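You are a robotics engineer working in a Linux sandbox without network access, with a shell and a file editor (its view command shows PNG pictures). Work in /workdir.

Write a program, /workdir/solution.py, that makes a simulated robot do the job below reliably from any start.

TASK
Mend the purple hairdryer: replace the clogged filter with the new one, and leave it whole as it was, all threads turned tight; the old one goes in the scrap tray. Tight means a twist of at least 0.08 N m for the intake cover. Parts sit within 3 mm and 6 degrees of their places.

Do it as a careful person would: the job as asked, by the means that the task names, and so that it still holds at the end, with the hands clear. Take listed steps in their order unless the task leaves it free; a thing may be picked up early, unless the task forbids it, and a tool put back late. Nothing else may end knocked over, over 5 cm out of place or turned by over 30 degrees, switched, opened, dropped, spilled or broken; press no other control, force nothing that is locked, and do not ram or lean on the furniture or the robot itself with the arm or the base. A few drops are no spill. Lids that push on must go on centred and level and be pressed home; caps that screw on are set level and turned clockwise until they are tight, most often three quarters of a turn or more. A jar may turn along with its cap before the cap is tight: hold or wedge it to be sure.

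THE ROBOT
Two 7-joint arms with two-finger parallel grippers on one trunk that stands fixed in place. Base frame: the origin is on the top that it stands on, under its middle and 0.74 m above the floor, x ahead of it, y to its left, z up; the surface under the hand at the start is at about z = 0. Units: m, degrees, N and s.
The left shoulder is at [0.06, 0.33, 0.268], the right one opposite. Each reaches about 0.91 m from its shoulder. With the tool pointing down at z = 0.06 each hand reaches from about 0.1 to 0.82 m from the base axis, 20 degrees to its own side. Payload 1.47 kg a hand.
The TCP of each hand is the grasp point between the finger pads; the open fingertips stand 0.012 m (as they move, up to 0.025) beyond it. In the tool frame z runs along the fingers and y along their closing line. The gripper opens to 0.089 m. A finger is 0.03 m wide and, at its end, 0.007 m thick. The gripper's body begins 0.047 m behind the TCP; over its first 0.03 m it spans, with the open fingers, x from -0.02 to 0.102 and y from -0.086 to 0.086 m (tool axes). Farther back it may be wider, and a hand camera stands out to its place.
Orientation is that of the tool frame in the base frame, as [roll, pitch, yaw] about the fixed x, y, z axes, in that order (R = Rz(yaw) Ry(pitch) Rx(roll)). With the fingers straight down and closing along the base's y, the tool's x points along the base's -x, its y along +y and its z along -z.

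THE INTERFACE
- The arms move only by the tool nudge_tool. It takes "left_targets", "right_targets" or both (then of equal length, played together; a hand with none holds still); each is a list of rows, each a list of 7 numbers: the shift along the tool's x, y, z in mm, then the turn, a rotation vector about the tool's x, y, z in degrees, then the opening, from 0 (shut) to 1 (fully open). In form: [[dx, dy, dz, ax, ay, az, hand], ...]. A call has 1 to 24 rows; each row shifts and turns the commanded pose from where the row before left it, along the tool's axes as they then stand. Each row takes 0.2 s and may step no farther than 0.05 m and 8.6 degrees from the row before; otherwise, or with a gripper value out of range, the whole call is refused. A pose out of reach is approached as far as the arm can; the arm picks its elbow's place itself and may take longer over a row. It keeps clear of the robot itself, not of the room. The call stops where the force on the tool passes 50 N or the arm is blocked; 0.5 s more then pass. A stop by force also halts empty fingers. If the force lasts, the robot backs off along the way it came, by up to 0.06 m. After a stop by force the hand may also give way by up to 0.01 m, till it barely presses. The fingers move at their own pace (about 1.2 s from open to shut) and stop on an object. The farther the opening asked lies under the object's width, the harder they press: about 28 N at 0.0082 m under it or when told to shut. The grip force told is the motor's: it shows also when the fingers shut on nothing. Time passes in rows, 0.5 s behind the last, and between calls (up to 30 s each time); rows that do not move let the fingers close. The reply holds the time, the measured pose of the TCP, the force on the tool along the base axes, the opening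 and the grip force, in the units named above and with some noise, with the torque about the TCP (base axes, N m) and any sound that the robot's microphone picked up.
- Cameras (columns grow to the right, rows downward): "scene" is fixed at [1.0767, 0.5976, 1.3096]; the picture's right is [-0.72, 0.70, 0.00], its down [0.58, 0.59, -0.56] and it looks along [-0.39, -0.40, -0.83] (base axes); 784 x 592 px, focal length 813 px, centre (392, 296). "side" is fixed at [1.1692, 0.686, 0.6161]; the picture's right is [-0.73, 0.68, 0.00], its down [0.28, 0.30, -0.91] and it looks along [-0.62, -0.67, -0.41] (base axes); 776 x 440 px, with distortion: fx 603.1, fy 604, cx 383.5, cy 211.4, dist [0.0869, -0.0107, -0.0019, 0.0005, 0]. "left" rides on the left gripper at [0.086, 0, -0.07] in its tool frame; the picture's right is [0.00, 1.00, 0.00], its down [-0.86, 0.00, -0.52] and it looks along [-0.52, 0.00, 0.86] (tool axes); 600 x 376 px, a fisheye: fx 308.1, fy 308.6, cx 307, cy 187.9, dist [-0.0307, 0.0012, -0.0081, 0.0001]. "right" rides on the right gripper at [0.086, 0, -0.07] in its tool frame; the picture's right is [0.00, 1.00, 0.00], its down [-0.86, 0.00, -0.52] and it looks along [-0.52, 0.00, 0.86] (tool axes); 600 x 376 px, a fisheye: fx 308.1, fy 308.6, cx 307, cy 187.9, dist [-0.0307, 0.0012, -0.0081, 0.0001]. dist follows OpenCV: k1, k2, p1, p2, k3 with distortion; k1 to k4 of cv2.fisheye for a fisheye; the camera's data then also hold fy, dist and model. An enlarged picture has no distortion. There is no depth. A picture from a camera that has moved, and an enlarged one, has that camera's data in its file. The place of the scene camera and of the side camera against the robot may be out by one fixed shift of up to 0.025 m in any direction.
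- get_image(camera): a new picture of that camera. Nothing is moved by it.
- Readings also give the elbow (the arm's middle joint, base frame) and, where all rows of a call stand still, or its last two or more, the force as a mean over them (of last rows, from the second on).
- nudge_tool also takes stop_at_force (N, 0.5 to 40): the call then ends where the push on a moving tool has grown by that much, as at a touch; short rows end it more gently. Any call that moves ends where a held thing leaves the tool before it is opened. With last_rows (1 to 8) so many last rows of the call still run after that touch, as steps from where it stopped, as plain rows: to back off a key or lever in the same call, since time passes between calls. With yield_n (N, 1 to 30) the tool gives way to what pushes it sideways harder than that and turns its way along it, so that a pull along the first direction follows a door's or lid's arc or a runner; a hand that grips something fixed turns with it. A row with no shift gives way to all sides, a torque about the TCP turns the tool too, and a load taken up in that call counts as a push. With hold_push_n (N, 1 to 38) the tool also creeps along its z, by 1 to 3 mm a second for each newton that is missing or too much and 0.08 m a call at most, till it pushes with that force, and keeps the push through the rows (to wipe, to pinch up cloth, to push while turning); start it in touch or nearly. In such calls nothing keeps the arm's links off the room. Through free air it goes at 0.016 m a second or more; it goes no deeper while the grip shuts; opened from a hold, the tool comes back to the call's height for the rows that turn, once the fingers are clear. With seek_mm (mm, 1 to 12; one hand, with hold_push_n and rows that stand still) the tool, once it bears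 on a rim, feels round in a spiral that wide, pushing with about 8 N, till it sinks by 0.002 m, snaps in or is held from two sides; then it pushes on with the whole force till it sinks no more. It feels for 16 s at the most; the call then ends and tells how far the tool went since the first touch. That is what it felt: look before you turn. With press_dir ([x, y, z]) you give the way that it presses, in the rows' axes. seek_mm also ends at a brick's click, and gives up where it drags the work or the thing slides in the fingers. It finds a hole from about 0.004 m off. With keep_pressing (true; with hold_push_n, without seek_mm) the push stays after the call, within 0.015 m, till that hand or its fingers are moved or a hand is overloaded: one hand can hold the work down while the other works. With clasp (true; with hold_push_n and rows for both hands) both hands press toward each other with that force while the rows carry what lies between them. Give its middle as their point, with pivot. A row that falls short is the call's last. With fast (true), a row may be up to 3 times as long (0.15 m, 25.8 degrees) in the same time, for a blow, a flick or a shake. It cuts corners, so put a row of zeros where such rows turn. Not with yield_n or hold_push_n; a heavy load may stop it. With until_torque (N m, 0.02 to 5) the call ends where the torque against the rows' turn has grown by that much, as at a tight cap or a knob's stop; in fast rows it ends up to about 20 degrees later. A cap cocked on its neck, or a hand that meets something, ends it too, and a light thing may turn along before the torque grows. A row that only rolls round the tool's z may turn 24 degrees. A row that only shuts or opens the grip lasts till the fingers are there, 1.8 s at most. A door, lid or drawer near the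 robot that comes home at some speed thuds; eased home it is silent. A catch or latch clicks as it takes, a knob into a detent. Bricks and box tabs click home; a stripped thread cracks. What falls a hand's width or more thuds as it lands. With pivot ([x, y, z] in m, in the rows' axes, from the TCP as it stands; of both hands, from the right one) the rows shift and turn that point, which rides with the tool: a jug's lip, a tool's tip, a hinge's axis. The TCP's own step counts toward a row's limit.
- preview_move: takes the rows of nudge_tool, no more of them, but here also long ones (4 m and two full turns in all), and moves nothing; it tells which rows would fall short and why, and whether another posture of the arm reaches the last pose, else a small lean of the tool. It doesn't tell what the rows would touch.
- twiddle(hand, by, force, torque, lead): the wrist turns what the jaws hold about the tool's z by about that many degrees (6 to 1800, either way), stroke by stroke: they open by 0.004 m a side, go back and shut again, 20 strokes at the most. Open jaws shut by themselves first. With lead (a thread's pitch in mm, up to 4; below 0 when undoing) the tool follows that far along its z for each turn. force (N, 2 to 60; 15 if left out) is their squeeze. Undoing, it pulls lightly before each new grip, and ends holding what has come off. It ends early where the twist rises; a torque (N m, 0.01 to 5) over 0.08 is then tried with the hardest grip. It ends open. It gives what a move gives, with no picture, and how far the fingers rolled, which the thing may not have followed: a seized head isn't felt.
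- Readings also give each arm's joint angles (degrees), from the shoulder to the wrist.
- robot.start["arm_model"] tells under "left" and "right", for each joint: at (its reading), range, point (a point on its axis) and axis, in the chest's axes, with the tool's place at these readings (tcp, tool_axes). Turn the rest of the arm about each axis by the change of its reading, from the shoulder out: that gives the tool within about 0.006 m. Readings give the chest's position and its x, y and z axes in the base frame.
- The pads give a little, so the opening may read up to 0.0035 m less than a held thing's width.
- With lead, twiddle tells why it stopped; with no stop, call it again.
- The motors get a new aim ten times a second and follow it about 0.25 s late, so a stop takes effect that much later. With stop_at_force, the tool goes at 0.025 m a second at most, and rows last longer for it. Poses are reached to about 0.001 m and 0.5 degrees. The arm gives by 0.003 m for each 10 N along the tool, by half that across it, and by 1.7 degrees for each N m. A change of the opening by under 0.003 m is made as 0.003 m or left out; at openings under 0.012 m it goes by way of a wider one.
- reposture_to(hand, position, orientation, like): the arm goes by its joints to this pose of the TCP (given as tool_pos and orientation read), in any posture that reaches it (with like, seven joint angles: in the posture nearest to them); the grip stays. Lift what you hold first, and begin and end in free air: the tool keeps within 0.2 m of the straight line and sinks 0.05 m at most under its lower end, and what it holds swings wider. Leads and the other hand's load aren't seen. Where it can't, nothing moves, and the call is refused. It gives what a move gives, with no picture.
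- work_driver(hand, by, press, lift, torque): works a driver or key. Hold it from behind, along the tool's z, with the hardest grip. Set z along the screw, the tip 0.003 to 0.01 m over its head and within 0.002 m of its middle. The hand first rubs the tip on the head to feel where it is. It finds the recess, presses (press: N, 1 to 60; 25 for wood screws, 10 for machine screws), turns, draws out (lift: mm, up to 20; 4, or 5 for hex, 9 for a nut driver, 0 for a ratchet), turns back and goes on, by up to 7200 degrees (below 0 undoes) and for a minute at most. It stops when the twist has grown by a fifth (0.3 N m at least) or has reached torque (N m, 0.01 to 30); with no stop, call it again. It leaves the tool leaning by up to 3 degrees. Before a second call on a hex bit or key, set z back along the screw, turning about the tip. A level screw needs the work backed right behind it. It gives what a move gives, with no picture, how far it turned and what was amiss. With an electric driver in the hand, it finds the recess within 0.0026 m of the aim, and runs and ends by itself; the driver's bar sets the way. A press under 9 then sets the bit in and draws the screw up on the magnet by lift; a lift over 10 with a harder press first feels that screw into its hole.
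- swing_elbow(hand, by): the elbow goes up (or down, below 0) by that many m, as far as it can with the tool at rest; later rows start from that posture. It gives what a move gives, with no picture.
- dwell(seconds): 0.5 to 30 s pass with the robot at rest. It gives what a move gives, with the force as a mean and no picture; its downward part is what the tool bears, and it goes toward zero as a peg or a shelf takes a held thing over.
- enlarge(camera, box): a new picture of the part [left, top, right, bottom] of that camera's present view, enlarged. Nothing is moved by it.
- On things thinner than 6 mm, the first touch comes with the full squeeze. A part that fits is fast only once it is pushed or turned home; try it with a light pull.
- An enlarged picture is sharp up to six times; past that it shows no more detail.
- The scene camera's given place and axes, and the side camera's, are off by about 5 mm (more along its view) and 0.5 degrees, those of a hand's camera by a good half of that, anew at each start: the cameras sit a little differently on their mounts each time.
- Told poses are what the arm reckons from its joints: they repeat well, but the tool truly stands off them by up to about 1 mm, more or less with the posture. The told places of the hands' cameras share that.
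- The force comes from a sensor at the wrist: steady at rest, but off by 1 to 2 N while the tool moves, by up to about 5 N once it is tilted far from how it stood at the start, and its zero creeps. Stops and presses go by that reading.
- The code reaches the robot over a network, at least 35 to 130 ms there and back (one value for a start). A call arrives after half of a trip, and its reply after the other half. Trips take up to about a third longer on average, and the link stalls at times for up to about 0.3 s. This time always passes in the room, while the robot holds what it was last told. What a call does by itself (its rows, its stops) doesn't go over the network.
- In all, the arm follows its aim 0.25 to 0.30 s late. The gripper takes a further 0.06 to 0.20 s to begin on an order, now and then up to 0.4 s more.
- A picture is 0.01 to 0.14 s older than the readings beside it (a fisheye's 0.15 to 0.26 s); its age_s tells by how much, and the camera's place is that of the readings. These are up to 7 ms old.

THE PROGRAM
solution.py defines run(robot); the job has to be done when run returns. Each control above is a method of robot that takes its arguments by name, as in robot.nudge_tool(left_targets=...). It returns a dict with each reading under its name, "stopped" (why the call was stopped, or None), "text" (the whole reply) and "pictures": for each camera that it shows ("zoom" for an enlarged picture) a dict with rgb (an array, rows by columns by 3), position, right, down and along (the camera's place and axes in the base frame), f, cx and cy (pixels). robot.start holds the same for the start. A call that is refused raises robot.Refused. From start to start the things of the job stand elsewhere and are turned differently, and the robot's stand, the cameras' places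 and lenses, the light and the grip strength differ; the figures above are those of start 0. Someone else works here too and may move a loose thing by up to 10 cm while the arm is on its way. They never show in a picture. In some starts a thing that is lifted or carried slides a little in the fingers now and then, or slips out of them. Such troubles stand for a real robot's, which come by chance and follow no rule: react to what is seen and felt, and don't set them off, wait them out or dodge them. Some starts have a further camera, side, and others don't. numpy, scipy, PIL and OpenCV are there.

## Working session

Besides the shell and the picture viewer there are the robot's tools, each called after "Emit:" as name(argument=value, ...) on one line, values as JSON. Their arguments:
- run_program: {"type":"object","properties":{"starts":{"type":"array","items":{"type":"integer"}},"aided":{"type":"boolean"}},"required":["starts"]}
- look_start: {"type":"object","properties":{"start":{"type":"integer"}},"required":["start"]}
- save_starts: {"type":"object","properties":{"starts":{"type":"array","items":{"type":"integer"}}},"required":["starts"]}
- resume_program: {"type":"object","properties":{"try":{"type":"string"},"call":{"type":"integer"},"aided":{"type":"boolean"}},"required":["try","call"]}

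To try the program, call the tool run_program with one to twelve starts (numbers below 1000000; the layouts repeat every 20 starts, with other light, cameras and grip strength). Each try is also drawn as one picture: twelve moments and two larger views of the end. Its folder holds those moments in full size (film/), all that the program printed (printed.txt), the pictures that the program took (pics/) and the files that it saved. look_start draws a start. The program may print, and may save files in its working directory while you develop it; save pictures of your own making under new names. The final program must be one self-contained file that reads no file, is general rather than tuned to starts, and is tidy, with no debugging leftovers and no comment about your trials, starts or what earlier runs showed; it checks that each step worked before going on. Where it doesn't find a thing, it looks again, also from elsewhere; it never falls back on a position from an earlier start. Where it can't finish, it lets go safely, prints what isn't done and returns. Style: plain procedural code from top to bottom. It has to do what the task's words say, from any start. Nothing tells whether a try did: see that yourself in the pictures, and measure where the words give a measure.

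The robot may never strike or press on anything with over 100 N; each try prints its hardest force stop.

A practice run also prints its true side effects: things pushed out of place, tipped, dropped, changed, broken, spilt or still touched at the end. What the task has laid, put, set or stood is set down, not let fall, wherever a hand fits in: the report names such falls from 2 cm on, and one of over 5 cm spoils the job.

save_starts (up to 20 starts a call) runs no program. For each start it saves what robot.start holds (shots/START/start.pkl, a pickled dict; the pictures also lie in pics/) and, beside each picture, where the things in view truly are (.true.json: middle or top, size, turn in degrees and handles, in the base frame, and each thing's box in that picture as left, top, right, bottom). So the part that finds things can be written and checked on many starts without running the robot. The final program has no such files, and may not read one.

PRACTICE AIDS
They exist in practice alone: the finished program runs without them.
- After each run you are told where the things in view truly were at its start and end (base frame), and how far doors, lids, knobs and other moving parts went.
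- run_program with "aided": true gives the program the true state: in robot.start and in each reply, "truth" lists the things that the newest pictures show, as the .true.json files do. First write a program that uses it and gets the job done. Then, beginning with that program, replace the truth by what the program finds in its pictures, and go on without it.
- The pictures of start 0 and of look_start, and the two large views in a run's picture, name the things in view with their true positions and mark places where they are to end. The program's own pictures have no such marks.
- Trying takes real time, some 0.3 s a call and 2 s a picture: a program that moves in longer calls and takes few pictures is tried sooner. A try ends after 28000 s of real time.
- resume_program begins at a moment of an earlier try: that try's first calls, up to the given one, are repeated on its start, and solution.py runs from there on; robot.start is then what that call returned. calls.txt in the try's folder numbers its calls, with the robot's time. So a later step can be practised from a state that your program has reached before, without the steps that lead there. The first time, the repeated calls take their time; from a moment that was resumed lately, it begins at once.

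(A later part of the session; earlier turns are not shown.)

```bash
cd /workdir && cat src/a_*.py src/b_vision.py
```

```text
"""Replaces the intake filter of the purple hairdryer.

The dryer stands nose down in its holder. From the top, its intake holds a screw cover, a lint
screen and the filter. All three are squat cylinders, so each is measured by fitting a circle
to its top face in the pictures of a hand camera. Lengths are in m and angles in degrees.
"""
from collections import namedtuple
from types import SimpleNamespace

import cv2
import numpy as np
from scipy.optimize import least_squares
from scipy.spatial.transform import Rotation

# ring: radius of the circle that is seen on the top face; collar: height of a filter's end cap;
# depth: how far the fingertips go past the top face in a grip; seat: height of the top face in
# the dryer, from that of the tight cover; entry and past: how far above its seat the part begins
# to go over or into the dryer, and is past every rim that it could catch on.
Part = namedtuple("Part", "name width height ring collar depth seat entry past")
COVER = Part("intake cover", 0.057, 0.0325, 0.0245, 0, 0.0255, 0, 0.029, 0.0075)
SCREEN = Part("lint screen", 0.0455, 0.0123, 0.0177, 0, 0.0145, -0.0044, 0.011, 0.0055)
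OLD_FILTER = Part("clogged filter", 0.039, 0.026, 0.0159, 0.0037, 0.0127, -0.0065, 0.012, 0.009)
NEW_FILTER = OLD_FILTER._replace(name="new filter", depth=0.019)
FAN_HUB = Part("fan hub", 0.011, 0, 0.0058, 0, 0, -0.0325, 0, 0)
STACK = SCREEN._replace(name="lint screen with the old filter in it", height=0.0281)
BEVEL = 0.0013

# The middle of a part's top face, and the direction in which that face looks.
Face = namedtuple("Face", "top axis")
# A pose of a hand: axis points from the fingertips to the wrist, and yaw is not wrapped.
Pose = namedtuple("Pose", "position yaw axis")
# The opening asked of a hand, the part that it holds, and that part's face in the tool's frame.
Hold = namedtuple("Hold", "opening held grip")

UP = np.array([0.0, 0.0, 1.0])
SIDE = {"left": 1, "right": -1}
FULL_OPENING = 0.089
TRAVEL_HEIGHT = 0.27
MEETING_POINT = np.array([0.42, 0.0, 0.36])
DRYER_HEIGHT = 0.19
TRAY_HEIGHT = 0.024
TIGHT_TORQUE = 0.13


class Setback(Exception):
    """Something went amiss that another attempt may put right."""


class Stuck(Exception):
    """The job cannot go on."""

# ---------------------------------------------------------------- geometry

def unit(vector):
    return vector / np.linalg.norm(vector)


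def apart(a, b):
    """The level distance between two points."""
    return float(np.hypot(a[0] - b[0], a[1] - b[1]))


def bearing(vector):
    return float(np.degrees(np.arctan2(vector[1], vector[0])))


def level_way(angle):
    return np.array([np.cos(np.radians(angle)), np.sin(np.radians(angle)), 0.0])


def wrap(angle):
    return (angle + 180) % 360 - 180


def tilt(axis):
    return float(np.degrees(np.arccos(np.clip(axis[2], -1, 1))))


def across(axis):
    """Two unit vectors that span the plane across an axis, as the rows of a matrix."""
    first = unit(np.cross([0, 1, 0] if abs(axis[1]) < 0.9 else [-1, 0, 0], axis))
    return np.array([first, np.cross(axis, first)])


def circle(count):
    angles = np.linspace(0, 2 * np.pi, count, endpoint=False)
    return np.column_stack([np.cos(angles), np.sin(angles)])


def middle_of(part, face):
    return face.top - part.height / 2 * face.axis


def foot_of(part, face):
    """The face at the other end of a part."""
    return Face(face.top - part.height * face.axis, -face.axis)


def fallen(face):
    return tilt(face.axis) > 55


def fallen_body(part):
    """The shape of a part that has fallen over; the screen has the old filter stuck in it."""
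    return STACK if part is SCREEN else part


def camera_axes(picture):
    return np.column_stack([picture["right"], picture["down"], picture["along"]])


def remounted(picture, error):
    """The picture with its camera shifted and turned by error, in the camera's own axes."""
    axes = camera_axes(picture)
    right, down, along = (axes @ Rotation.from_rotvec(error[3:]).as_matrix()).T
    position = picture["position"] + axes @ error[:3]
    return dict(picture, position=position, right=right, down=down, along=along)


def project(picture, points):
    """The pixels at which a picture shows points of the base frame."""
    local = (points - picture["position"]) @ camera_axes(picture)
    depth = np.maximum(local[..., 2], 1e-3)
    x, y = local[..., 0] / depth, local[..., 1] / depth
    r2 = x * x + y * y + 1e-12
    if picture.get("model") == "fisheye":
        angle = np.minimum(np.arctan(np.sqrt(r2)), 1.3)
        gain = angle * np.polyval([*picture["dist"][::-1], 1], angle ** 2) / np.sqrt(r2)
    elif "dist" in picture:
        gain = np.polyval([*picture["dist"][1::-1], 1], np.minimum(r2, 1))
    else:
        gain = 1
    return np.stack([picture["cx"] + picture["f"] * gain * x,
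                     picture["cy"] + picture.get("fy", picture["f"]) * gain * y], axis=-1)


def on_plane(picture, pixels, face):
    """Where the pixels of an enlarged picture lie on the plane of a face."""
    rays = np.column_stack([(pixels - [picture["cx"], picture["cy"]]) / picture["f"],
                            np.ones(len(pixels))]) @ camera_axes(picture).T
    lengths = (face.top - picture["position"]) @ face.axis / (rays @ face.axis)
    return picture["position"] + rays * lengths[:, None]


def at_height(picture, face, height):
    """A face, moved along the line of sight to a height that is known."""
    sight = face.top - picture["position"]
    return Face(face.top + sight * (height - face.top[2]) / sight[2], face.axis)


def pixels_per_metre(picture, point):
    return picture["f"] / max((point - picture["position"]) @ picture["along"], 0.03)


def sample(image, picture, points, outside=np.nan):
    """The values of an image at a two-dimensional array of points."""
    pixels = project(picture, points).astype(np.float32)
    return cv2.remap(image.astype(np.float32), pixels, None, cv2.INTER_LINEAR,
                     borderValue=(outside,) * 3)


def plane_grid(face, half, step):
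    """A square grid of points on the plane of a face."""
    ticks = np.arange(-half, half + step / 2, step)
    return face.top + np.stack(np.meshgrid(ticks, ticks), axis=-1) @ across(face.axis)


# ---------------------------------------------------------------- finding parts in pictures

def blur(image, sigma):
    return cv2.GaussianBlur(image, (0, 0), max(sigma, 0.5))


def disc(diameter):
    size = 2 * max(int(diameter / 2), 1) + 1
    return cv2.getStructuringElement(cv2.MORPH_ELLIPSE, (size, size))


def brightness(rgb):
    return np.log(rgb.astype(np.float32).mean(axis=-1) + 15)


def warmth(rgb):
    """How much a colour leans to yellow or brown: about 0 for grey and 0.5 for gold."""
    return (np.minimum(rgb[..., 0], 1.25 * rgb[..., 1]) - rgb[..., 2]) / (rgb[..., 0] + 10.0)


def ring_response(view, radius, edge, contrast):
    """For each pixel of a view, how much of a circle about it runs along an edge (0 to 1).

    An edge of 0 accepts both polarities.
    """
    dy, dx = np.gradient(blur(view, 1.0))
    norm = np.hypot(dx, dy) + contrast
    dx, dy = np.nan_to_num(dx / norm), np.nan_to_num(dy / norm)
    y, x = np.mgrid[-int(radius) - 3:int(radius) + 4, -int(radius) - 3:int(radius) + 4]
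    weight = np.exp(-0.5 * (np.hypot(x, y) - radius) ** 2)
    weight /= weight.sum()
    angle = np.arctan2(y, x)
    if edge == 0:
        dx, dy, angle = dx * dx - dy * dy, 2 * dx * dy, 2 * angle
    return (edge or 1) * (cv2.filter2D(dx, -1, weight * np.cos(angle))
                          + cv2.filter2D(dy, -1, weight * np.sin(angle)))


def candidates(picture, part, middle, half):
    """Scores and places of what looks like an upright part with its top as high as middle."""
    step = 0.002
    grid = plane_grid(Face(middle, UP), half, step)
    rgb = sample(blur(picture["rgb"], 0.4 * step * pixels_per_metre(picture, middle)),
                 picture, grid)
    light = brightness(rgb)
    warm = blur(np.nan_to_num(warmth(rgb)), 0.006 / step)
    if part is COVER:
        score = ring_response(light, part.ring / step, -1, 0.05) + np.minimum(warm, 0.3)
    elif part is NEW_FILTER:
        score = ring_response(light, part.width / 2 / step, -1, 0.03) - np.maximum(warm - 0.2, 0)
    else:
        score = ring_response(light, (part.width / 2 - 0.001) / step, 0, 0.01)
        score += np.minimum(warm, 0.3) if part is OLD_FILTER else 0.2 - np.abs(warm)
    peaks = (score >= cv2.dilate(score, np.ones((21, 21)))) & (score > 0.3)
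    return list(zip(score[peaks], grid[peaks]))


def likeliest(pictures, part, middle, half):
    """The places where pictures may show a part, the most likely first."""
    found = [candidates(picture, part, middle, half) for picture in pictures]
    ranked = []
    for own in found:
        for score, place in own:
            support = sum(max([s for s, p in other if apart(p, place) < 0.035], default=0) ** 2
                          for other in found)
            ranked.append((score + support / len(found), place))
    places = []
    for _, place in sorted(ranked, key=lambda entry: -entry[0])[:30]:
        if all(apart(place, other) > 0.04 for other in places):
            places.append(place)
    return places


def mesh_outline(light, scale):
    """An image that is bright inside the hull of the largest patch of the screen's holes."""
    holes = cv2.morphologyEx(light, cv2.MORPH_BLACKHAT, disc(0.0015 * scale)) > 0.14
    _, _, stats, middles = cv2.connectedComponentsWithStats(holes.astype(np.uint8))
    longest = stats[:, 2:4].max(axis=1) / scale
    middles = middles[(longest < 0.0016) & (stats[:, 4] / scale ** 2 > 1.2e-7)]
    gaps = np.linalg.norm(middles[:, None] - middles, axis=-1) / scale
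    middles = middles[(gaps < 0.0026).sum(axis=1) >= 5]
    outline = np.zeros(light.shape, np.uint8)
    if len(middles) > 200:
        middles = middles[np.linalg.norm(middles - np.median(middles, axis=0), axis=1)
                          < 0.023 * scale]
        hull = cv2.convexHull(np.round(middles * 16).astype(np.int32))
        cv2.fillPoly(outline, [hull], 255, cv2.LINE_AA, shift=4)
    return outline.astype(np.float32) / 255


def edge_image(picture, part, shape, scale):
    """An image, of one or three channels, in which a shape of a part stands out."""
    rgb = blur(picture["rgb"].astype(np.float32), 0.00012 * scale)
    if shape != "ring":
        return rgb + 15
    if part is SCREEN:
        image = 100 * mesh_outline(brightness(rgb), scale)
    elif part is COVER:
        gold = np.maximum(rgb[..., :2].min(axis=-1) - rgb[..., 2], 0)
        image = cv2.morphologyEx(gold, cv2.MORPH_CLOSE, disc(0.003 * scale))
    else:
        image = cv2.morphologyEx(rgb.mean(axis=-1), cv2.MORPH_OPEN, disc(0.004 * scale))
    return image + 15


def cylinder_edges(picture, part, shape, face):
    """Points on the edges that a picture shows of a part, and the ways in which these run.

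    The shape is "ring" for the circle on its top face, "outline" for its whole body, and
    "head" for the upper end of a filter whose foot is hidden.
    """
    spokes = circle(90) @ across(face.axis)
    sight = picture["position"] - face.top
    radius, foot = part.width / 2, part.height
    core = radius - 0.0007 if part.collar else radius
    wall = spokes @ sight > radius
    top, bottom = sight @ face.axis > 0, sight @ face.axis < -foot
    # Each arc has a radius, a depth under the top, a rounding, and the spokes on which it shows.
    arcs = [(part.ring, 0, 0, np.full(90, top))] if shape == "ring" or part.collar else []
    if shape != "ring":
        arcs += [(radius - BEVEL, BEVEL, BEVEL, wall != top)]
    if shape == "outline":
        arcs += [(radius - BEVEL, foot - BEVEL, BEVEL, wall != bottom)]
    if shape != "ring" and part.collar and top:
        arcs += [(radius - BEVEL, part.collar - BEVEL, BEVEL, wall), (core, 0, 0, wall)]
    if shape == "outline" and part.collar and top:
        arcs += [(core, foot - part.collar, 0, wall)]
    if shape == "outline" and not part.collar:
        arcs += [(radius, 0 if top else foot, 0, wall & (top or bottom))]
    points, ways = [], []
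    for arc_radius, depth, rounding, shown in arcs:
        arc = face.top + arc_radius * spokes[shown] - depth * face.axis
        ways.append(np.cross(face.axis, spokes[shown]))
        out = np.cross(ways[-1], sight)
        out *= np.sign(np.sum(out * spokes[shown], axis=1, keepdims=True))
        points.append(arc + rounding * out / np.linalg.norm(out, axis=1, keepdims=True))
    if shape == "outline" and 60 < tilt(face.axis) < 120:
        depths = np.arange(0.002, foot - 0.001, 0.001)[:, None]
        for spoke in spokes[wall != np.roll(wall, 1)]:
            points.append(face.top + core * spoke - depths * face.axis)
            ways.append(0 * depths + face.axis)
    return np.concatenate(points), np.concatenate(ways)


def hidden(picture, points, part, face):
    """Which points a part hides from the camera."""
    sight = unit(picture["position"] - face.top)
    rays = points[:, None] + np.linspace(0.002, 0.05, 17)[:, None] * sight - middle_of(part, face)
    return ((np.abs(rays @ face.axis) < part.height / 2)
            & (np.linalg.norm(np.cross(rays, face.axis), axis=-1) < part.width / 2)).any(axis=1)


def contour(picture, part, shape, face):
    """Points on the edges that a picture shows of a part, and their normals in the picture."""
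    if part is STACK:
        pieces = (SCREEN, face), (OLD_FILTER, foot_of(STACK, face))
        edges = [np.stack(cylinder_edges(picture, piece, shape, end)) for piece, end in pieces]
        points, ways = np.concatenate([own[:, ~hidden(picture, own[0], *other)]
                                       for own, other in zip(edges, pieces[::-1])], axis=1)
    else:
        points, ways = cylinder_edges(picture, part, shape, face)
    along = project(picture, points + 1e-4 * ways) - project(picture, points)
    return points, along[:, ::-1] * [1, -1] / np.linalg.norm(along, axis=1, keepdims=True)


def edge_directions(image, shrink):
    """Per pixel of a shrunk image, twice the angle of its edge as a complex number up to 1 long."""
    small = cv2.resize(image, None, fx=shrink, fy=shrink, interpolation=cv2.INTER_AREA)
    dy, dx = np.gradient(np.atleast_3d(blur(np.log(small), 0.8)), axis=(0, 1))
    doubled = ((dx + 1j * dy) ** 2).mean(axis=-1)
    return doubled / (np.abs(doubled) + 0.012 ** 2)


def match(directions, pixels, normals):
    """For each shift of a contour, given about the origin, how much of it runs along edges."""
    reach = int(np.abs(pixels).max()) + 2
    kernel = np.zeros((2 * reach + 1,) * 2, complex)
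    columns, rows = np.round(pixels).astype(int).T + reach
    np.add.at(kernel, (rows, columns), (normals @ [1, 1j]) ** 2 / len(pixels))
    return sum(cv2.filter2D(take(directions), -1, take(kernel), borderType=cv2.BORDER_CONSTANT)
               for take in (np.real, np.imag))


def rough_fits(image, picture, part, shape, guesses, half):
    """Shifts each guess across the picture to where it fits best; the best fits come first."""
    shrink = min(1400 / pixels_per_metre(picture, guesses[0].top), 1)
    directions = edge_directions(image, shrink)
    pixels = np.stack(np.indices(directions.shape)[::-1], axis=-1)
    fits = []
    for guess in guesses:
        points, normals = contour(picture, part, shape, guess)
        origin, scale = project(picture, guess.top), pixels_per_metre(picture, guess.top)
        score = match(directions, (project(picture, points) - origin) * shrink, normals)
        shifts = ((pixels + 0.5) / shrink - 0.5 - origin) / scale
        score[np.linalg.norm(shifts, axis=-1) > 1.3 * half] = -1
        shift = shifts.reshape(-1, 2)[score.argmax()] @ camera_axes(picture).T[:2]
        face = Face(guess.top + shift, guess.axis)
        fits.append((score.max(), at_height(picture, face, guess.top[2])))
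    return [face for _, face in sorted(fits, key=lambda fit: -fit[0])]


def nearest_edges(image, pixels, normals, scale, window):
    """Which pixels of a contour have an edge along their normal, and where those edges are."""
    offsets = np.arange(-window, window, 0.0001)
    lines = pixels[:, None] + normals[:, None] * scale * offsets[:, None]
    sideways = (normals[:, ::-1] * [1, -1])[:, None] * scale
    profiles = np.mean([cv2.remap(image, (lines + side * sideways).astype(np.float32), None,
                                  cv2.INTER_LINEAR, borderMode=cv2.BORDER_REPLICATE)
                        for side in np.linspace(-0.0006, 0.0006, 5)], axis=0)
    profiles = np.atleast_3d(cv2.GaussianBlur(profiles, (9, 1), 1.2))
    slopes = np.gradient(profiles, axis=1) / profiles.mean(axis=1, keepdims=True)
    slopes = np.sqrt((slopes ** 2).mean(axis=-1))
    peaks = (slopes >= cv2.dilate(slopes, np.ones((1, 7)))) & (slopes > 0.004)
    scores = peaks * slopes / (slopes + 0.015) * np.exp(-(offsets / window) ** 2)
    rows = np.flatnonzero(peaks.any(axis=1))
    return rows, lines[rows, scores.argmax(axis=1)[rows]]


def refine(image, picture, part, shape, face):
    """Fits a shape to the edges near a first guess.

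    Returns the face, the pixels of the edges that lie on it, and their share of the shape.
    """
    for window in (0.0016, 0.001, 0.0007, 0.0006):
        points, normals = contour(picture, part, shape, face)
        scale = pixels_per_metre(picture, face.top)
        rows, found = nearest_edges(image, project(picture, points), normals, scale, window)

        def turn(change):
            return Rotation.from_rotvec(change[3:] @ across(face.axis) / 20)

        def misses(change):
            moved = face.top + change[:3] / 1000 + turn(change).apply(points - face.top)
            gaps = ((project(picture, moved[rows]) - found) * normals[rows]).sum(axis=1)
            return np.r_[1000 * gaps / scale, change / 30]

        fit = least_squares(misses, np.zeros(5), loss="cauchy", f_scale=200 * window, max_nfev=20)
        face = Face(face.top + fit.x[:3] / 1000, turn(fit.x).apply(face.axis))
    found = found[np.abs(fit.fun[:-5]) < 0.25]
    return face, found, len(found) / len(points)


def agreement(image, picture, part, shape, face):
    """How much of a fitted shape runs along edges of the image, up to 1."""
    shrink = min(3000 / pixels_per_metre(picture, face.top), 1)
    directions = edge_directions(image, shrink)
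    points, normals = contour(picture, part, shape, face)
    pixels = np.round((project(picture, points) + 0.5) * shrink - 0.5).astype(int)
    columns, rows = np.clip(pixels, 0, np.array(directions.shape[::-1]) - 1).T
    return float(np.real(directions[rows, columns] * np.conj(normals @ [1, 1j]) ** 2).mean())


def looks_like(picture, part, face):
    """Whether the colours on a fitted top face are those of the part."""
    def band(inner, outer):
        spokes = circle(60) @ across(face.axis)
        points = face.top + spokes[:, None] * np.linspace(inner, outer, 12)[:, None]
        return sample(picture["rgb"], picture, points, outside=0).reshape(-1, 3)

    middle = band(0.003, 0.0145)
    warm = np.median(warmth(middle))
    light = brightness(middle).reshape(60, 12)
    grain = np.percentile(np.abs(np.diff(light, axis=1)), 85)
    if part is COVER:
        return warm > 0.12 and grain > 0.15
    if part is OLD_FILTER:
        return warm > 0.08 and grain < 0.1 and np.median(light) < np.log(170)
    if part is NEW_FILTER:
        return warm < 0.25 and grain < 0.1 and np.median(light) > np.log(60)
    if part is FAN_HUB:
        hub, fan = (np.median(brightness(band(*radii))) for radii in ((0, 0.004), (0.008, 0.011)))
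        return hub - fan > 0.3
    return True


def looks_like_fallen(picture, part, face):
    """Whether the colours inside the outline of a fallen part are those of the part."""
    def colours(depth):
        points = face.top - depth * face.axis + 0.01 * circle(24) @ across(face.axis)
        rgb = sample(picture["rgb"], picture, points[None], outside=0)
        return np.median(warmth(rgb)), np.median(rgb.mean(axis=-1))

    warm, light = colours(part.height - 0.007)
    if part is COVER:
        facing = unit(picture["position"] - face.top) @ face.axis > 0.1
        return (colours(0)[0] > 0.3) == facing or tilt(face.axis) > 135
    if part is NEW_FILTER:
        return warm < 0.25 and light > 60
    return warm > 0.1 and light < 170


def best_fit(picture, part, shape, rounds, half, least):
    """The best fit of a shape that scores over least (up to 1), from rounds of guesses.

    A later round has to do clearly better. Returns the face and the pixels of its edges, or
    twice None.
    """
    image = edge_image(picture, part, shape, pixels_per_metre(picture, rounds[0][0].top))
    best = None, None
    for guesses in rounds:
        for start in guesses[:1] + rough_fits(image, picture, part, shape, guesses, half)[:4]:
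            face, pixels, share = refine(image, picture, part, shape, start)
            score = share * agreement(image, picture, part, shape, face)
            if (score > least and np.linalg.norm(face.top - start.top) < 0.04
                    and (looks_like_fallen if fallen(start) else looks_like)(picture, part, face)):
                best, least = (face, pixels), score
                SCORE[:] = score, share
        least += 0.12 if best[0] else 0
        if least > 0.9:
            break
    return best


def fit_face(picture, part, guess, half, sunk=False, hinge=None):
    """Fits a part that is about upright, within half of a guess, to an enlarged picture.

    A part between the fingers can only have turned about their closing line, the hinge; as
    it is close and seen whole, it has to fit better.
    """
    shape = "ring" if not part.collar else "head" if sunk else "outline"
    sight = guess.top - picture["position"]
    tops = [guess.top + share * sight for share in (0, -0.03, 0.03, -0.06, 0.06)]
    if hinge is None:
        straight, least = UP, 0.2 if sunk else 0.27
        leaning = [guess] + [Face(guess.top, unit(UP + np.tan(np.radians(angle)) * way))
                             for angle, count in ((6, 6), (14, 8), (26, 12), (39, 12))
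                             for way in circle(count) @ across(UP)]
    else:
        straight, least = guess.axis, 0.4
        turns = Rotation.from_rotvec(np.outer(np.arange(-30, 31, 3), hinge), degrees=True)
        leaning = [Face(top, axis) for top in tops[:3] for axis in turns.apply(guess.axis)]
    rounds = [[Face(top, straight) for top in tops], leaning]
    return best_fit(picture, part, shape, rounds, half, least)


def fit_fallen(picture, part, place, half):
    """Fits a part that lies on its side or stands on its head, within half of a place."""
    body = fallen_body(part)
    slopes = (0, 0.2) if body is STACK else (0,)
    axes = [unit(level_way(angle) + slope * UP) for angle in range(0, 360, 10) for slope in slopes]
    middle = np.array([*place[:2], 0.006 + body.width / 2])
    guesses = [Face(middle + body.height / 2 * axis, axis) for axis in axes]
    if not part.collar:
        guesses.append(Face(np.array([*place[:2], 0.006]), -UP))
    return best_fit(picture, body, "outline", [guesses], half, 0.3)[0]


SCORE = [0, 0]


def ring_misses(picture, pixels, face, radius):
    return np.linalg.norm(on_plane(picture, pixels, face) - face.top, axis=1) - radius


def trays_in(picture, middle, half):
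    """The middles of the red patches that have the size of the scrap tray."""
    step = 0.002
    grid = plane_grid(Face(np.array([*middle[:2], 0.7 * TRAY_HEIGHT]), UP), half, step)
    rgb = sample(blur(picture["rgb"], 0.7), picture, grid, outside=0)
    red = (rgb[..., 0] > 1.45 * rgb[..., 1:].max(axis=-1) + 8).astype(np.uint8)
    red = cv2.morphologyEx(red, cv2.MORPH_CLOSE, disc(5))
    trays = []
    for outline in cv2.findContours(red, cv2.RETR_EXTERNAL, cv2.CHAIN_APPROX_NONE)[0]:
        (column, row), sides, _ = cv2.minAreaRect(outline)
        filled = cv2.contourArea(cv2.convexHull(outline)) > 0.8 * sides[0] * sides[1]
        if filled and 0.075 < min(sides) * step and max(sides) * step < 0.135:
            trays.append(grid[round(row), round(column)])
    return trays


def handle_way(pictures, intake):
    """The level direction in which the dryer's purple handle points."""
    ways = np.column_stack([circle(72), np.zeros(72)])
    points = intake - 0.045 * UP + ways[:, None] * np.linspace(0.05, 0.095, 10)[:, None]
    votes = np.zeros(72)
    for picture in pictures:
        rgb = sample(picture["rgb"], picture, points, outside=0)
        votes += (np.minimum(rgb[..., 0], rgb[..., 2]) > 1.2 * rgb[..., 1] + 5).mean(axis=1)
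    return ways[np.argmax(sum(np.roll(votes, shift) for shift in range(-2, 3)))]


def free_room(picture, grid, step):
    """For each point of a grid on the table, how far a hand camera sees it bare all round.

    Room on the green table counts less than room on the grey service board.
    """
    rgb = blur(picture["rgb"].astype(np.float32), 1.5)
    slopes = np.gradient(np.log(rgb + 15), axis=(0, 1))
    bare = (np.hypot(*slopes).max(axis=-1) < 0.02) & (rgb.mean(axis=-1) > 30)
    bare[int(0.62 * len(bare)):] = False
    bare = sample(cv2.erode(bare.astype(np.uint8), disc(3)), picture, grid, outside=0) > 0.5
    room = cv2.distanceTransform(np.pad(bare, 1).astype(np.uint8), cv2.DIST_L2, 5)[1:-1, 1:-1]
    red, green, blue = np.moveaxis(sample(rgb, picture, grid, outside=0), -1, 0)
    return step * room * np.where(green > 0.555 * (red + blue), 0.5, 1.0)
```

```bash
cd /workdir && cat src/c_motion.py src/d_look.py
```

```text
# ---------------------------------------------------------------- moving the hands

def call(cell, control, **arguments):
    """Uses one of the robot's controls and keeps its readings."""
    reply = getattr(cell.robot, control)(**arguments)
    cell.readings.update(reply)
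    return reply


def reading(cell, name):
    return cell.readings[f"{cell.hand}_{name}"]


def shoulder(hand):
    return np.array([0.06, 0.33 * SIDE[hand], 0.0])


def outward(hand, point):
    return bearing(point - shoulder(hand))


def lean_to(axis):
    """The shortest turn that takes the vertical to an axis."""
    hinge = np.cross(UP, axis)
    return Rotation.from_rotvec(hinge / max(np.linalg.norm(hinge), 1e-9) * np.radians(tilt(axis)))


def rotation(pose):
    return lean_to(pose.axis) * Rotation.from_euler("xyz", [180, 0, pose.yaw], degrees=True)


def pose_of(position, turn, rough_yaw):
    """The pose of a tool that is turned so, with its yaw counted from a rough one."""
    axis = turn.apply(-UP)
    yaw = bearing((lean_to(axis).inv() * turn).apply([1, 0, 0]))
    return Pose(position, rough_yaw + wrap(yaw - rough_yaw), axis)


def tool_pose(cell):
    position = np.array(reading(cell, "tool_pos"))
    wrist = SIDE[cell.hand] * reading(cell, "joint angles")[6]
    return pose_of(position, Rotation.from_euler("xyz", reading(cell, "orientation"), degrees=True),
                   outward(cell.hand, position) + wrist)


def shifted(pose, shift):
    return pose._replace(position=pose.position + shift)


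def reach_at(height):
    """How far from its shoulder a hand that points down gets with ease, at a height."""
    return 0.07 + np.sqrt(0.635 ** 2 - (height - 0.02) ** 2)


def way_up(cell, pose, height):
    """Poses that lead from a pose up to a height, drawn in where the arm would be stretched."""
    base, way = shoulder(cell.hand), level_way(outward(cell.hand, pose.position))
    distance = apart(pose.position, base)
    heights = np.linspace(pose.position[2], max(height, pose.position[2]), 4)[1:]
    slack = max(distance - reach_at(pose.position[2]), 0)
    return [pose._replace(position=base + min(distance, reach_at(z) + slack) * way + z * UP)
            for z in heights]


def rows_through(cell, poses, stride, sweep):
    """The rows that lead through poses in steps of at most stride (m) and sweep (degrees)."""
    rows, last = [], tool_pose(cell)
    for goal in poses:
        start = last
        leans = [lean_to(pose.axis).as_rotvec(degrees=True) for pose in (start, goal)]
        angle = abs(goal.yaw - start.yaw) + np.linalg.norm(leans[1] - leans[0])
        length = np.linalg.norm(goal.position - start.position)
        if rows and length < 1e-6 and angle < 1e-3:
            continue
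        count = int(max(length / stride, angle / sweep)) + 1
        for share in np.arange(1, count + 1) / count:
            position, yaw, lean = (a + share * (b - a) for a, b in zip(
                (*start[:2], leans[0]), (*goal[:2], leans[1])))
            pose = Pose(position, yaw, Rotation.from_rotvec(lean, degrees=True).apply(UP))
            back = rotation(last).inv()
            rows.append([*(1000 * back.apply(pose.position - last.position)).tolist(),
                         *(back * rotation(pose)).as_rotvec(degrees=True).tolist(),
                         cell.opening / FULL_OPENING])
            last = pose
    return rows


def reachable(cell, poses):
    rows = rows_through(cell, poses, 1.0, 90)
    try:
        reply = cell.robot.preview_move(**{f"{cell.hand}_targets": rows})
    except cell.robot.Refused:
        return False
    return "every row is in reach" in reply["text"]


def move(cell, *poses, stride=0.035, touch=None):
    """Moves through poses. With touch (N) it ends on contact, and tells whether it did."""
    rows = rows_through(cell, poses, stride, 8)
    stop = {"stop_at_force": touch} if touch else {}
    rows += [] if touch else [[0] * 6 + rows[-1][6:]] * 2
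    for first in range(0, len(rows), 24):
        reply = call(cell, "nudge_tool", **{f"{cell.hand}_targets": rows[first:first + 24]}, **stop)
        if touch and "as much as was asked" in (reply["stopped"] or ""):
            return True
        if reply["stopped"]:
            raise Setback(f"the {cell.hand} hand was stopped: {reply['stopped']}")
    if np.linalg.norm(tool_pose(cell).position - poses[-1].position) > 0.012:
        raise Setback(f"the {cell.hand} hand fell short of its aim")
    return False


def settle(cell, pose, touch=None):
    """Takes out what is left between the tool and a pose close by, most so from jaw to jaw."""
    for _ in range(8):
        now = tool_pose(cell)
        miss = np.abs(rotation(pose).inv().apply(now.position - pose.position))
        if all(miss < [0.0005, 0.0003, 0.0006]) and np.linalg.norm(now.axis - pose.axis) < 0.01:
            return
        if move(cell, pose, touch=touch):
            raise Setback(f"the {cell.hand} hand touched something")


def route(cell, pose):
    """The way to a pose: straight if it is close, else over everything on the table."""
    now = tool_pose(cell)
    if apart(now.position, pose.position) < 0.02 and abs(now.yaw - pose.yaw) < 10:
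        return [pose]
    return way_up(cell, now, TRAVEL_HEIGHT) + way_up(cell, pose, TRAVEL_HEIGHT)[::-1] + [pose]


def travel(cell, pose):
    move(cell, *route(cell, pose))


def set_opening(cell, opening):
    cell.opening = min(opening, FULL_OPENING)
    call(cell, "nudge_tool", **{f"{cell.hand}_targets": [[0] * 6 + [cell.opening / FULL_OPENING]]})


def gripping(cell):
    """Whether the fingers are held apart by something."""
    return reading(cell, "grasp_force") > 5 and reading(cell, "gripper_width") > 0.005


def straightened(pose):
    """For a hand that is held level: an upright pose behind it, and a level one on the way."""
    return Pose(pose.position + 0.16 * pose.axis, pose.yaw, UP), shifted(pose, 0.06 * pose.axis)


def back_out(cell):
    """Draws the hand back along its fingers, and then up to the height for travelling."""
    now = tool_pose(cell)
    if tilt(now.axis) > 60:
        move(cell, *straightened(now)[::-1])
    elif now.position[2] < TRAVEL_HEIGHT - 0.01:
        clear = shifted(now, 0.04 * now.axis)
        move(cell, clear, *way_up(cell, clear, TRAVEL_HEIGHT), stride=0.025)


def park(cell):
    """Takes the working hand out to its own side."""
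    position = shoulder(cell.hand) + 0.42 * level_way(20 * SIDE[cell.hand]) + 0.4 * UP
    pose = Pose(position, outward(cell.hand, position), UP)
    now = tool_pose(cell)
    if np.linalg.norm(now.position - position) > 0.02:
        back_out(cell)
        cell.opening = cell.opening if cell.held else FULL_OPENING
        move(cell, *way_up(cell, tool_pose(cell), 0.35), pose, stride=0.045)


def switch_hands(cell):
    """Makes the idle hand the working one. Both stay where they are, with what they hold."""
    working = Hold(cell.opening, cell.held, cell.grip)
    cell.opening, cell.held, cell.grip = cell.idle
    cell.idle = working
    cell.hand = "left" if cell.hand == "right" else "right"


def use_hand(cell, hand):
    if hand != cell.hand:
        park(cell)
        switch_hands(cell)


def hands_for(*points):
    """Both hands, the one that reaches all the points more easily first."""
    return sorted(SIDE, key=lambda hand: max(abs(apart(point, shoulder(hand)) - 0.42)
                                             for point in points))


def obstacles(cell, part):
    """Points on the upper sides of the dryer and of the loose parts, but for one part."""
    rim = np.column_stack([circle(16), np.zeros(16)])
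    points = [cell.intake + 0.025 * rim - 0.02 * UP, cell.intake + 0.036 * rim - 0.045 * UP]
    points += [cell.intake + along * cell.handle + 0.02 * rim - 0.04 * UP
               for along in np.arange(0.04, 0.15, 0.02)]
    points += [face.top + other.width / 2 * rim
               for other, face in cell.seen.items()
               if other is not part and not in_dryer(cell, face)]
    return np.concatenate(points)


def clearance(points, pose, opening):
    """How far points keep from the hand on its way in to a pose, along its fingers."""
    if pose.position[2] > points[:, 2].max() + 0.01:
        return np.inf
    local = rotation(pose).inv().apply(points - pose.position)
    reach = opening / 2 + 0.015
    boxes = (((-0.015, -reach, -1), (0.015, reach, 0.025)),
             ((-0.04, -0.086, -1), (0.04, 0.086, -0.035)),
             ((0, -0.035, -1), (0.125, 0.035, -0.047)))
    return min(np.linalg.norm(local - np.clip(local, low, high), axis=1).min()
               for low, high in boxes)


def yaws_at(cell, point):
    """The yaws that the wrist allows at a point, from the least turn of the wrist on."""
    now = tool_pose(cell)
    wrist = np.clip(now.yaw - outward(cell.hand, now.position), -90, 90)
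    offsets = sorted(np.arange(-135, 136, 15), key=lambda offset: abs(offset - wrist))
    return [outward(cell.hand, point) + offset for offset in offsets]


def leaning_axes(cell, point, axis, angles):
    """An axis, leant by each angle to the side that brings a point within easier reach."""
    way = level_way(outward(cell.hand, point))
    way *= 1 if apart(point, shoulder(cell.hand)) < 0.42 else -1
    return [unit(axis + np.tan(np.radians(angle)) * way) for angle in angles]


def best_pose(cell, part, poses, opening):
    """The roomiest of the poses that the hand reaches; of equal ones the first."""
    points = obstacles(cell, part)
    rooms = [min(clearance(points, pose, opening), 0.025) for pose in poses]
    for index in np.argsort(-np.round(rooms, 3), kind="stable")[:8]:
        pose = poses[index]
        if rooms[index] > 0.003 and reachable(
                cell, route(cell, shifted(pose, 0.06 * pose.axis)) + [pose]):
            return pose
    return None


# ---------------------------------------------------------------- looking

def photograph(cell, camera):
    picture = cell.robot.get_image(camera=camera)["pictures"][camera]
    return remounted(picture, cell.mount_error[camera]) if camera in SIDE else picture


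def fixed_pictures(cell):
    return [photograph(cell, camera) for camera in cell.robot.start["pictures"]
            if camera not in SIDE]


def hand_camera(cell):
    """The data of the working hand's camera where it is now, without taking a picture."""
    start, pose = cell.robot.start, tool_pose(cell)
    picture = start["pictures"][cell.hand]
    turn = rotation(pose) * Rotation.from_euler(
        "xyz", start[f"{cell.hand}_orientation"], degrees=True).inv()
    right, down, along = turn.apply(camera_axes(picture).T)
    position = pose.position + turn.apply(picture["position"] - start[f"{cell.hand}_tool_pos"])
    return dict(picture, position=position, right=right, down=down, along=along)


def close_up(cell, point, radius):
    """An enlarged picture of what lies around a point, or None if that is out of view."""
    camera = hand_camera(cell)
    outline = project(camera, point + radius * circle(12) @ across(unit(camera["position"] - point)))
    size = camera["rgb"].shape[1::-1]
    low, high = np.clip([outline.min(axis=0), outline.max(axis=0)], 0, size).astype(int)
    if min(high - low) < 20:
        return None
    reply = cell.robot.enlarge(camera=cell.hand, box=[*low.tolist(), *high.tolist()])
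    return remounted(reply["pictures"]["zoom"], cell.mount_error[cell.hand])


def in_dryer(cell, face):
    return apart(face.top, cell.intake) < 0.03 and face.top[2] > cell.intake[2] - 0.04


def measure(cell, part, guess, half):
    """The face of a part that the hand camera sees within half of a guess, or None."""
    picture = close_up(cell, guess.top, half + part.width / 2 + 0.008)
    if part is cell.held:
        sunk, hinge = False, rotation(tool_pose(cell)).apply([0, 1, 0])
    else:
        sunk, hinge = cell.intake is not None and in_dryer(cell, guess), None
    return picture and fit_face(picture, part, guess, half, sunk, hinge)[0]


def look_down_on(cell, point):
    """Takes the hand to where its camera has a good view of a point."""
    height = max(TRAVEL_HEIGHT, point[2] + 0.11)
    reach = np.clip(apart(point, shoulder(cell.hand)), 0.25, reach_at(height))
    position = shoulder(cell.hand) + reach * level_way(outward(cell.hand, point)) + height * UP
    if apart(position, point) > 0.05:
        yaws = [outward(cell.hand, point) + turn for turn in (90, -90)]
    else:
        yaws = yaws_at(cell, position)[::3]
    for yaw in yaws:
        way = route(cell, Pose(position, yaw, UP))
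        if reachable(cell, way):
            move(cell, *way)
            return True
    return False


def inspect(cell, part, guess):
    """Looks at a guess from above. Returns the face of the part if that is there."""
    if not 0.2 < apart(guess.top, shoulder(cell.hand)) < 0.7:
        use_hand(cell, hands_for(guess.top)[0])
    return measure(cell, part, guess, 0.035) if look_down_on(cell, guess.top) else None


def views(cell, middle):
    """Yields sets of wide pictures of the table: from where the hand is, then from elsewhere."""
    yield [photograph(cell, cell.hand)] + fixed_pictures(cell)
    for angle in (0, 180, 90, -90):
        point = middle + 0.16 * level_way(angle)
        use_hand(cell, hands_for(point)[0])
        if look_down_on(cell, np.array([*point[:2], 0.28])):
            yield [photograph(cell, cell.hand)] + fixed_pictures(cell)


def search(cell, part, height):
    """Looks all over the table for a part whose top is about that high."""
    middle, tried = np.array([0.42, 0.0, height]), []
    for pictures in views(cell, middle):
        places = [place for place in likeliest(pictures, part, middle, 0.45)
                  if apart(place, shoulder(hands_for(place)[0])) < 0.85
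                  and all(apart(place, other) > 0.02 for other in tried)]
        for place in places[:3]:
            tried.append(place)
            face = inspect(cell, part, Face(place, UP))
            if face:
                return face
    raise Stuck(f"the {part.name} is nowhere to be seen")


def locate(cell, part):
    """The face of a part: where it was last seen, or else wherever it is on the table."""
    face = inspect(cell, part, cell.seen[part]) if part in cell.seen else None
    cell.seen[part] = face or search(cell, part, part.height + 0.006)
    return cell.seen[part]


def tray_below(cell, guess):
    """Looks at a guess from above. Returns the middle of the tray if that is near."""
    if not look_down_on(cell, guess):
        return None
    trays = trays_in(photograph(cell, cell.hand), guess, 0.2)
    return min(trays, key=lambda tray: apart(tray, guess), default=None)


def search_tray(cell):
    middle = np.array([0.35, 0.0, 0.0])
    for pictures in views(cell, middle):
        guesses = [tray for picture in pictures for tray in trays_in(picture, middle, 0.55)]
        for guess in sorted(guesses, key=np.linalg.norm)[:3]:
            use_hand(cell, hands_for(guess, cell.intake)[0])
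            tray = tray_below(cell, guess)
            if tray is not None:
                return tray
    raise Stuck("the scrap tray is nowhere to be seen")


def locate_tray(cell):
    """The middle of the scrap tray: where it was last seen, or else wherever it is."""
    tray = None if cell.tray is None else tray_below(cell, cell.tray)
    cell.tray = search_tray(cell) if tray is None else tray
    return cell.tray


def feel_height(cell, top, force):
    """The height of a face, where the shut fingers press on it with a force (N)."""
    pose = Pose(top + fingertip(0) * UP, yaws_at(cell, top)[0], UP)
    cell.opening = 0.0
    travel(cell, shifted(pose, 0.015 * UP))
    touched = move(cell, shifted(pose, -(0.012 + 0.0008 * force) * UP), stride=0.001, touch=force)
    height = tool_pose(cell).position[2] - fingertip(0)
    move(cell, shifted(pose, 0.02 * UP))
    if not touched:
        raise Setback("the fingers did not find what they felt for")
    return height


def calibrate(cell):
    """Finds how the hand's camera sits on its mount, from views of the cover from all sides.

    Returns the middle of the cover's top, and a wide picture from each side.
    """
    cell.mount_error[cell.hand] = np.zeros(6)
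    face = inspect(cell, COVER, cell.seen[COVER]) or search(cell, COVER, DRYER_HEIGHT)
    top = np.array([*face.top[:2], feel_height(cell, face.top, 2)])
    cell.opening = FULL_OPENING
    move(cell, shifted(tool_pose(cell), 0.01 * UP))
    turns = (135, 45, -45, -135) if yaws_at(cell, top)[0] > outward(cell.hand, top) else (
        -135, -45, 45, 135)
    rings, wide = [], []
    for turn, height in zip(turns, (0.025, 0.11, 0.025, 0.11)):
        move(cell, Pose(top + height * UP, outward(cell.hand, top) + turn, UP))
        wide.append(photograph(cell, cell.hand))
        picture = close_up(cell, top, 0.05)
        pixels = fit_face(picture, COVER, Face(top, UP), 0.015)[1]
        if pixels is None:
            raise Setback("the cover was not seen from all sides")
        rings.append((picture, pixels))

    def misses(values):
        face = Face(top + [*values[6:8], 0], UP)
        return np.concatenate(
            [ring_misses(remounted(picture, values[:6]), pixels, face, COVER.ring) / 0.0003
             for picture, pixels in rings] + [values[:3] / 0.003, values[3:6] / 0.006])

    fit = least_squares(misses, np.zeros(8), x_scale=0.001)
    if np.std(fit.fun) > 1:
        raise Setback("the views of the cover do not agree")
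    cell.mount_error[cell.hand] = fit.x[:6]
    return top + [*fit.x[6:], 0], [remounted(picture, fit.x[:6]) for picture in wide]


def get_bearings(cell, hand):
    """Calibrates a hand's camera, and notes how the dryer stands and where there is room."""
    use_hand(cell, hand)
    cell.intake, pictures = calibrate(cell)
    cell.seen[COVER] = Face(cell.intake, UP)
    cell.handle = handle_way(pictures, cell.intake)
    cell.survey += pictures
    return True


def free_spot(cell, part):
    """A place on the table for a part, with room around it and in easy reach."""
    step = 0.004
    grid = plane_grid(Face(np.array([*cell.intake[:2], 0.004]), UP), 0.32, step)

    def distances(point):
        return np.linalg.norm(grid[..., :2] - point[:2], axis=-1)

    room = np.max([free_room(picture, grid, step) for picture in cell.survey], axis=0)
    for other, face in cell.seen.items():
        if other is not part:
            room = np.minimum(room, 0.8 * (distances(face.top) - other.width / 2))
    stretch = np.maximum(np.abs(distances(shoulder(cell.hand)) - 0.45) - 0.15, 0)
    for _ in range(3):
        score = np.minimum(room, 0.08) - 0.5 * stretch - 0.05 * distances(cell.intake)
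        spot = grid.reshape(-1, 3)[score.argmax()]
        look_down_on(cell, spot)
        room_now = free_room(photograph(cell, cell.hand), grid, step)
        if room_now.flat[score.argmax()] > 0.03:
            break
        room = np.where(distances(spot) < 0.06, room_now, room)
    return spot
```

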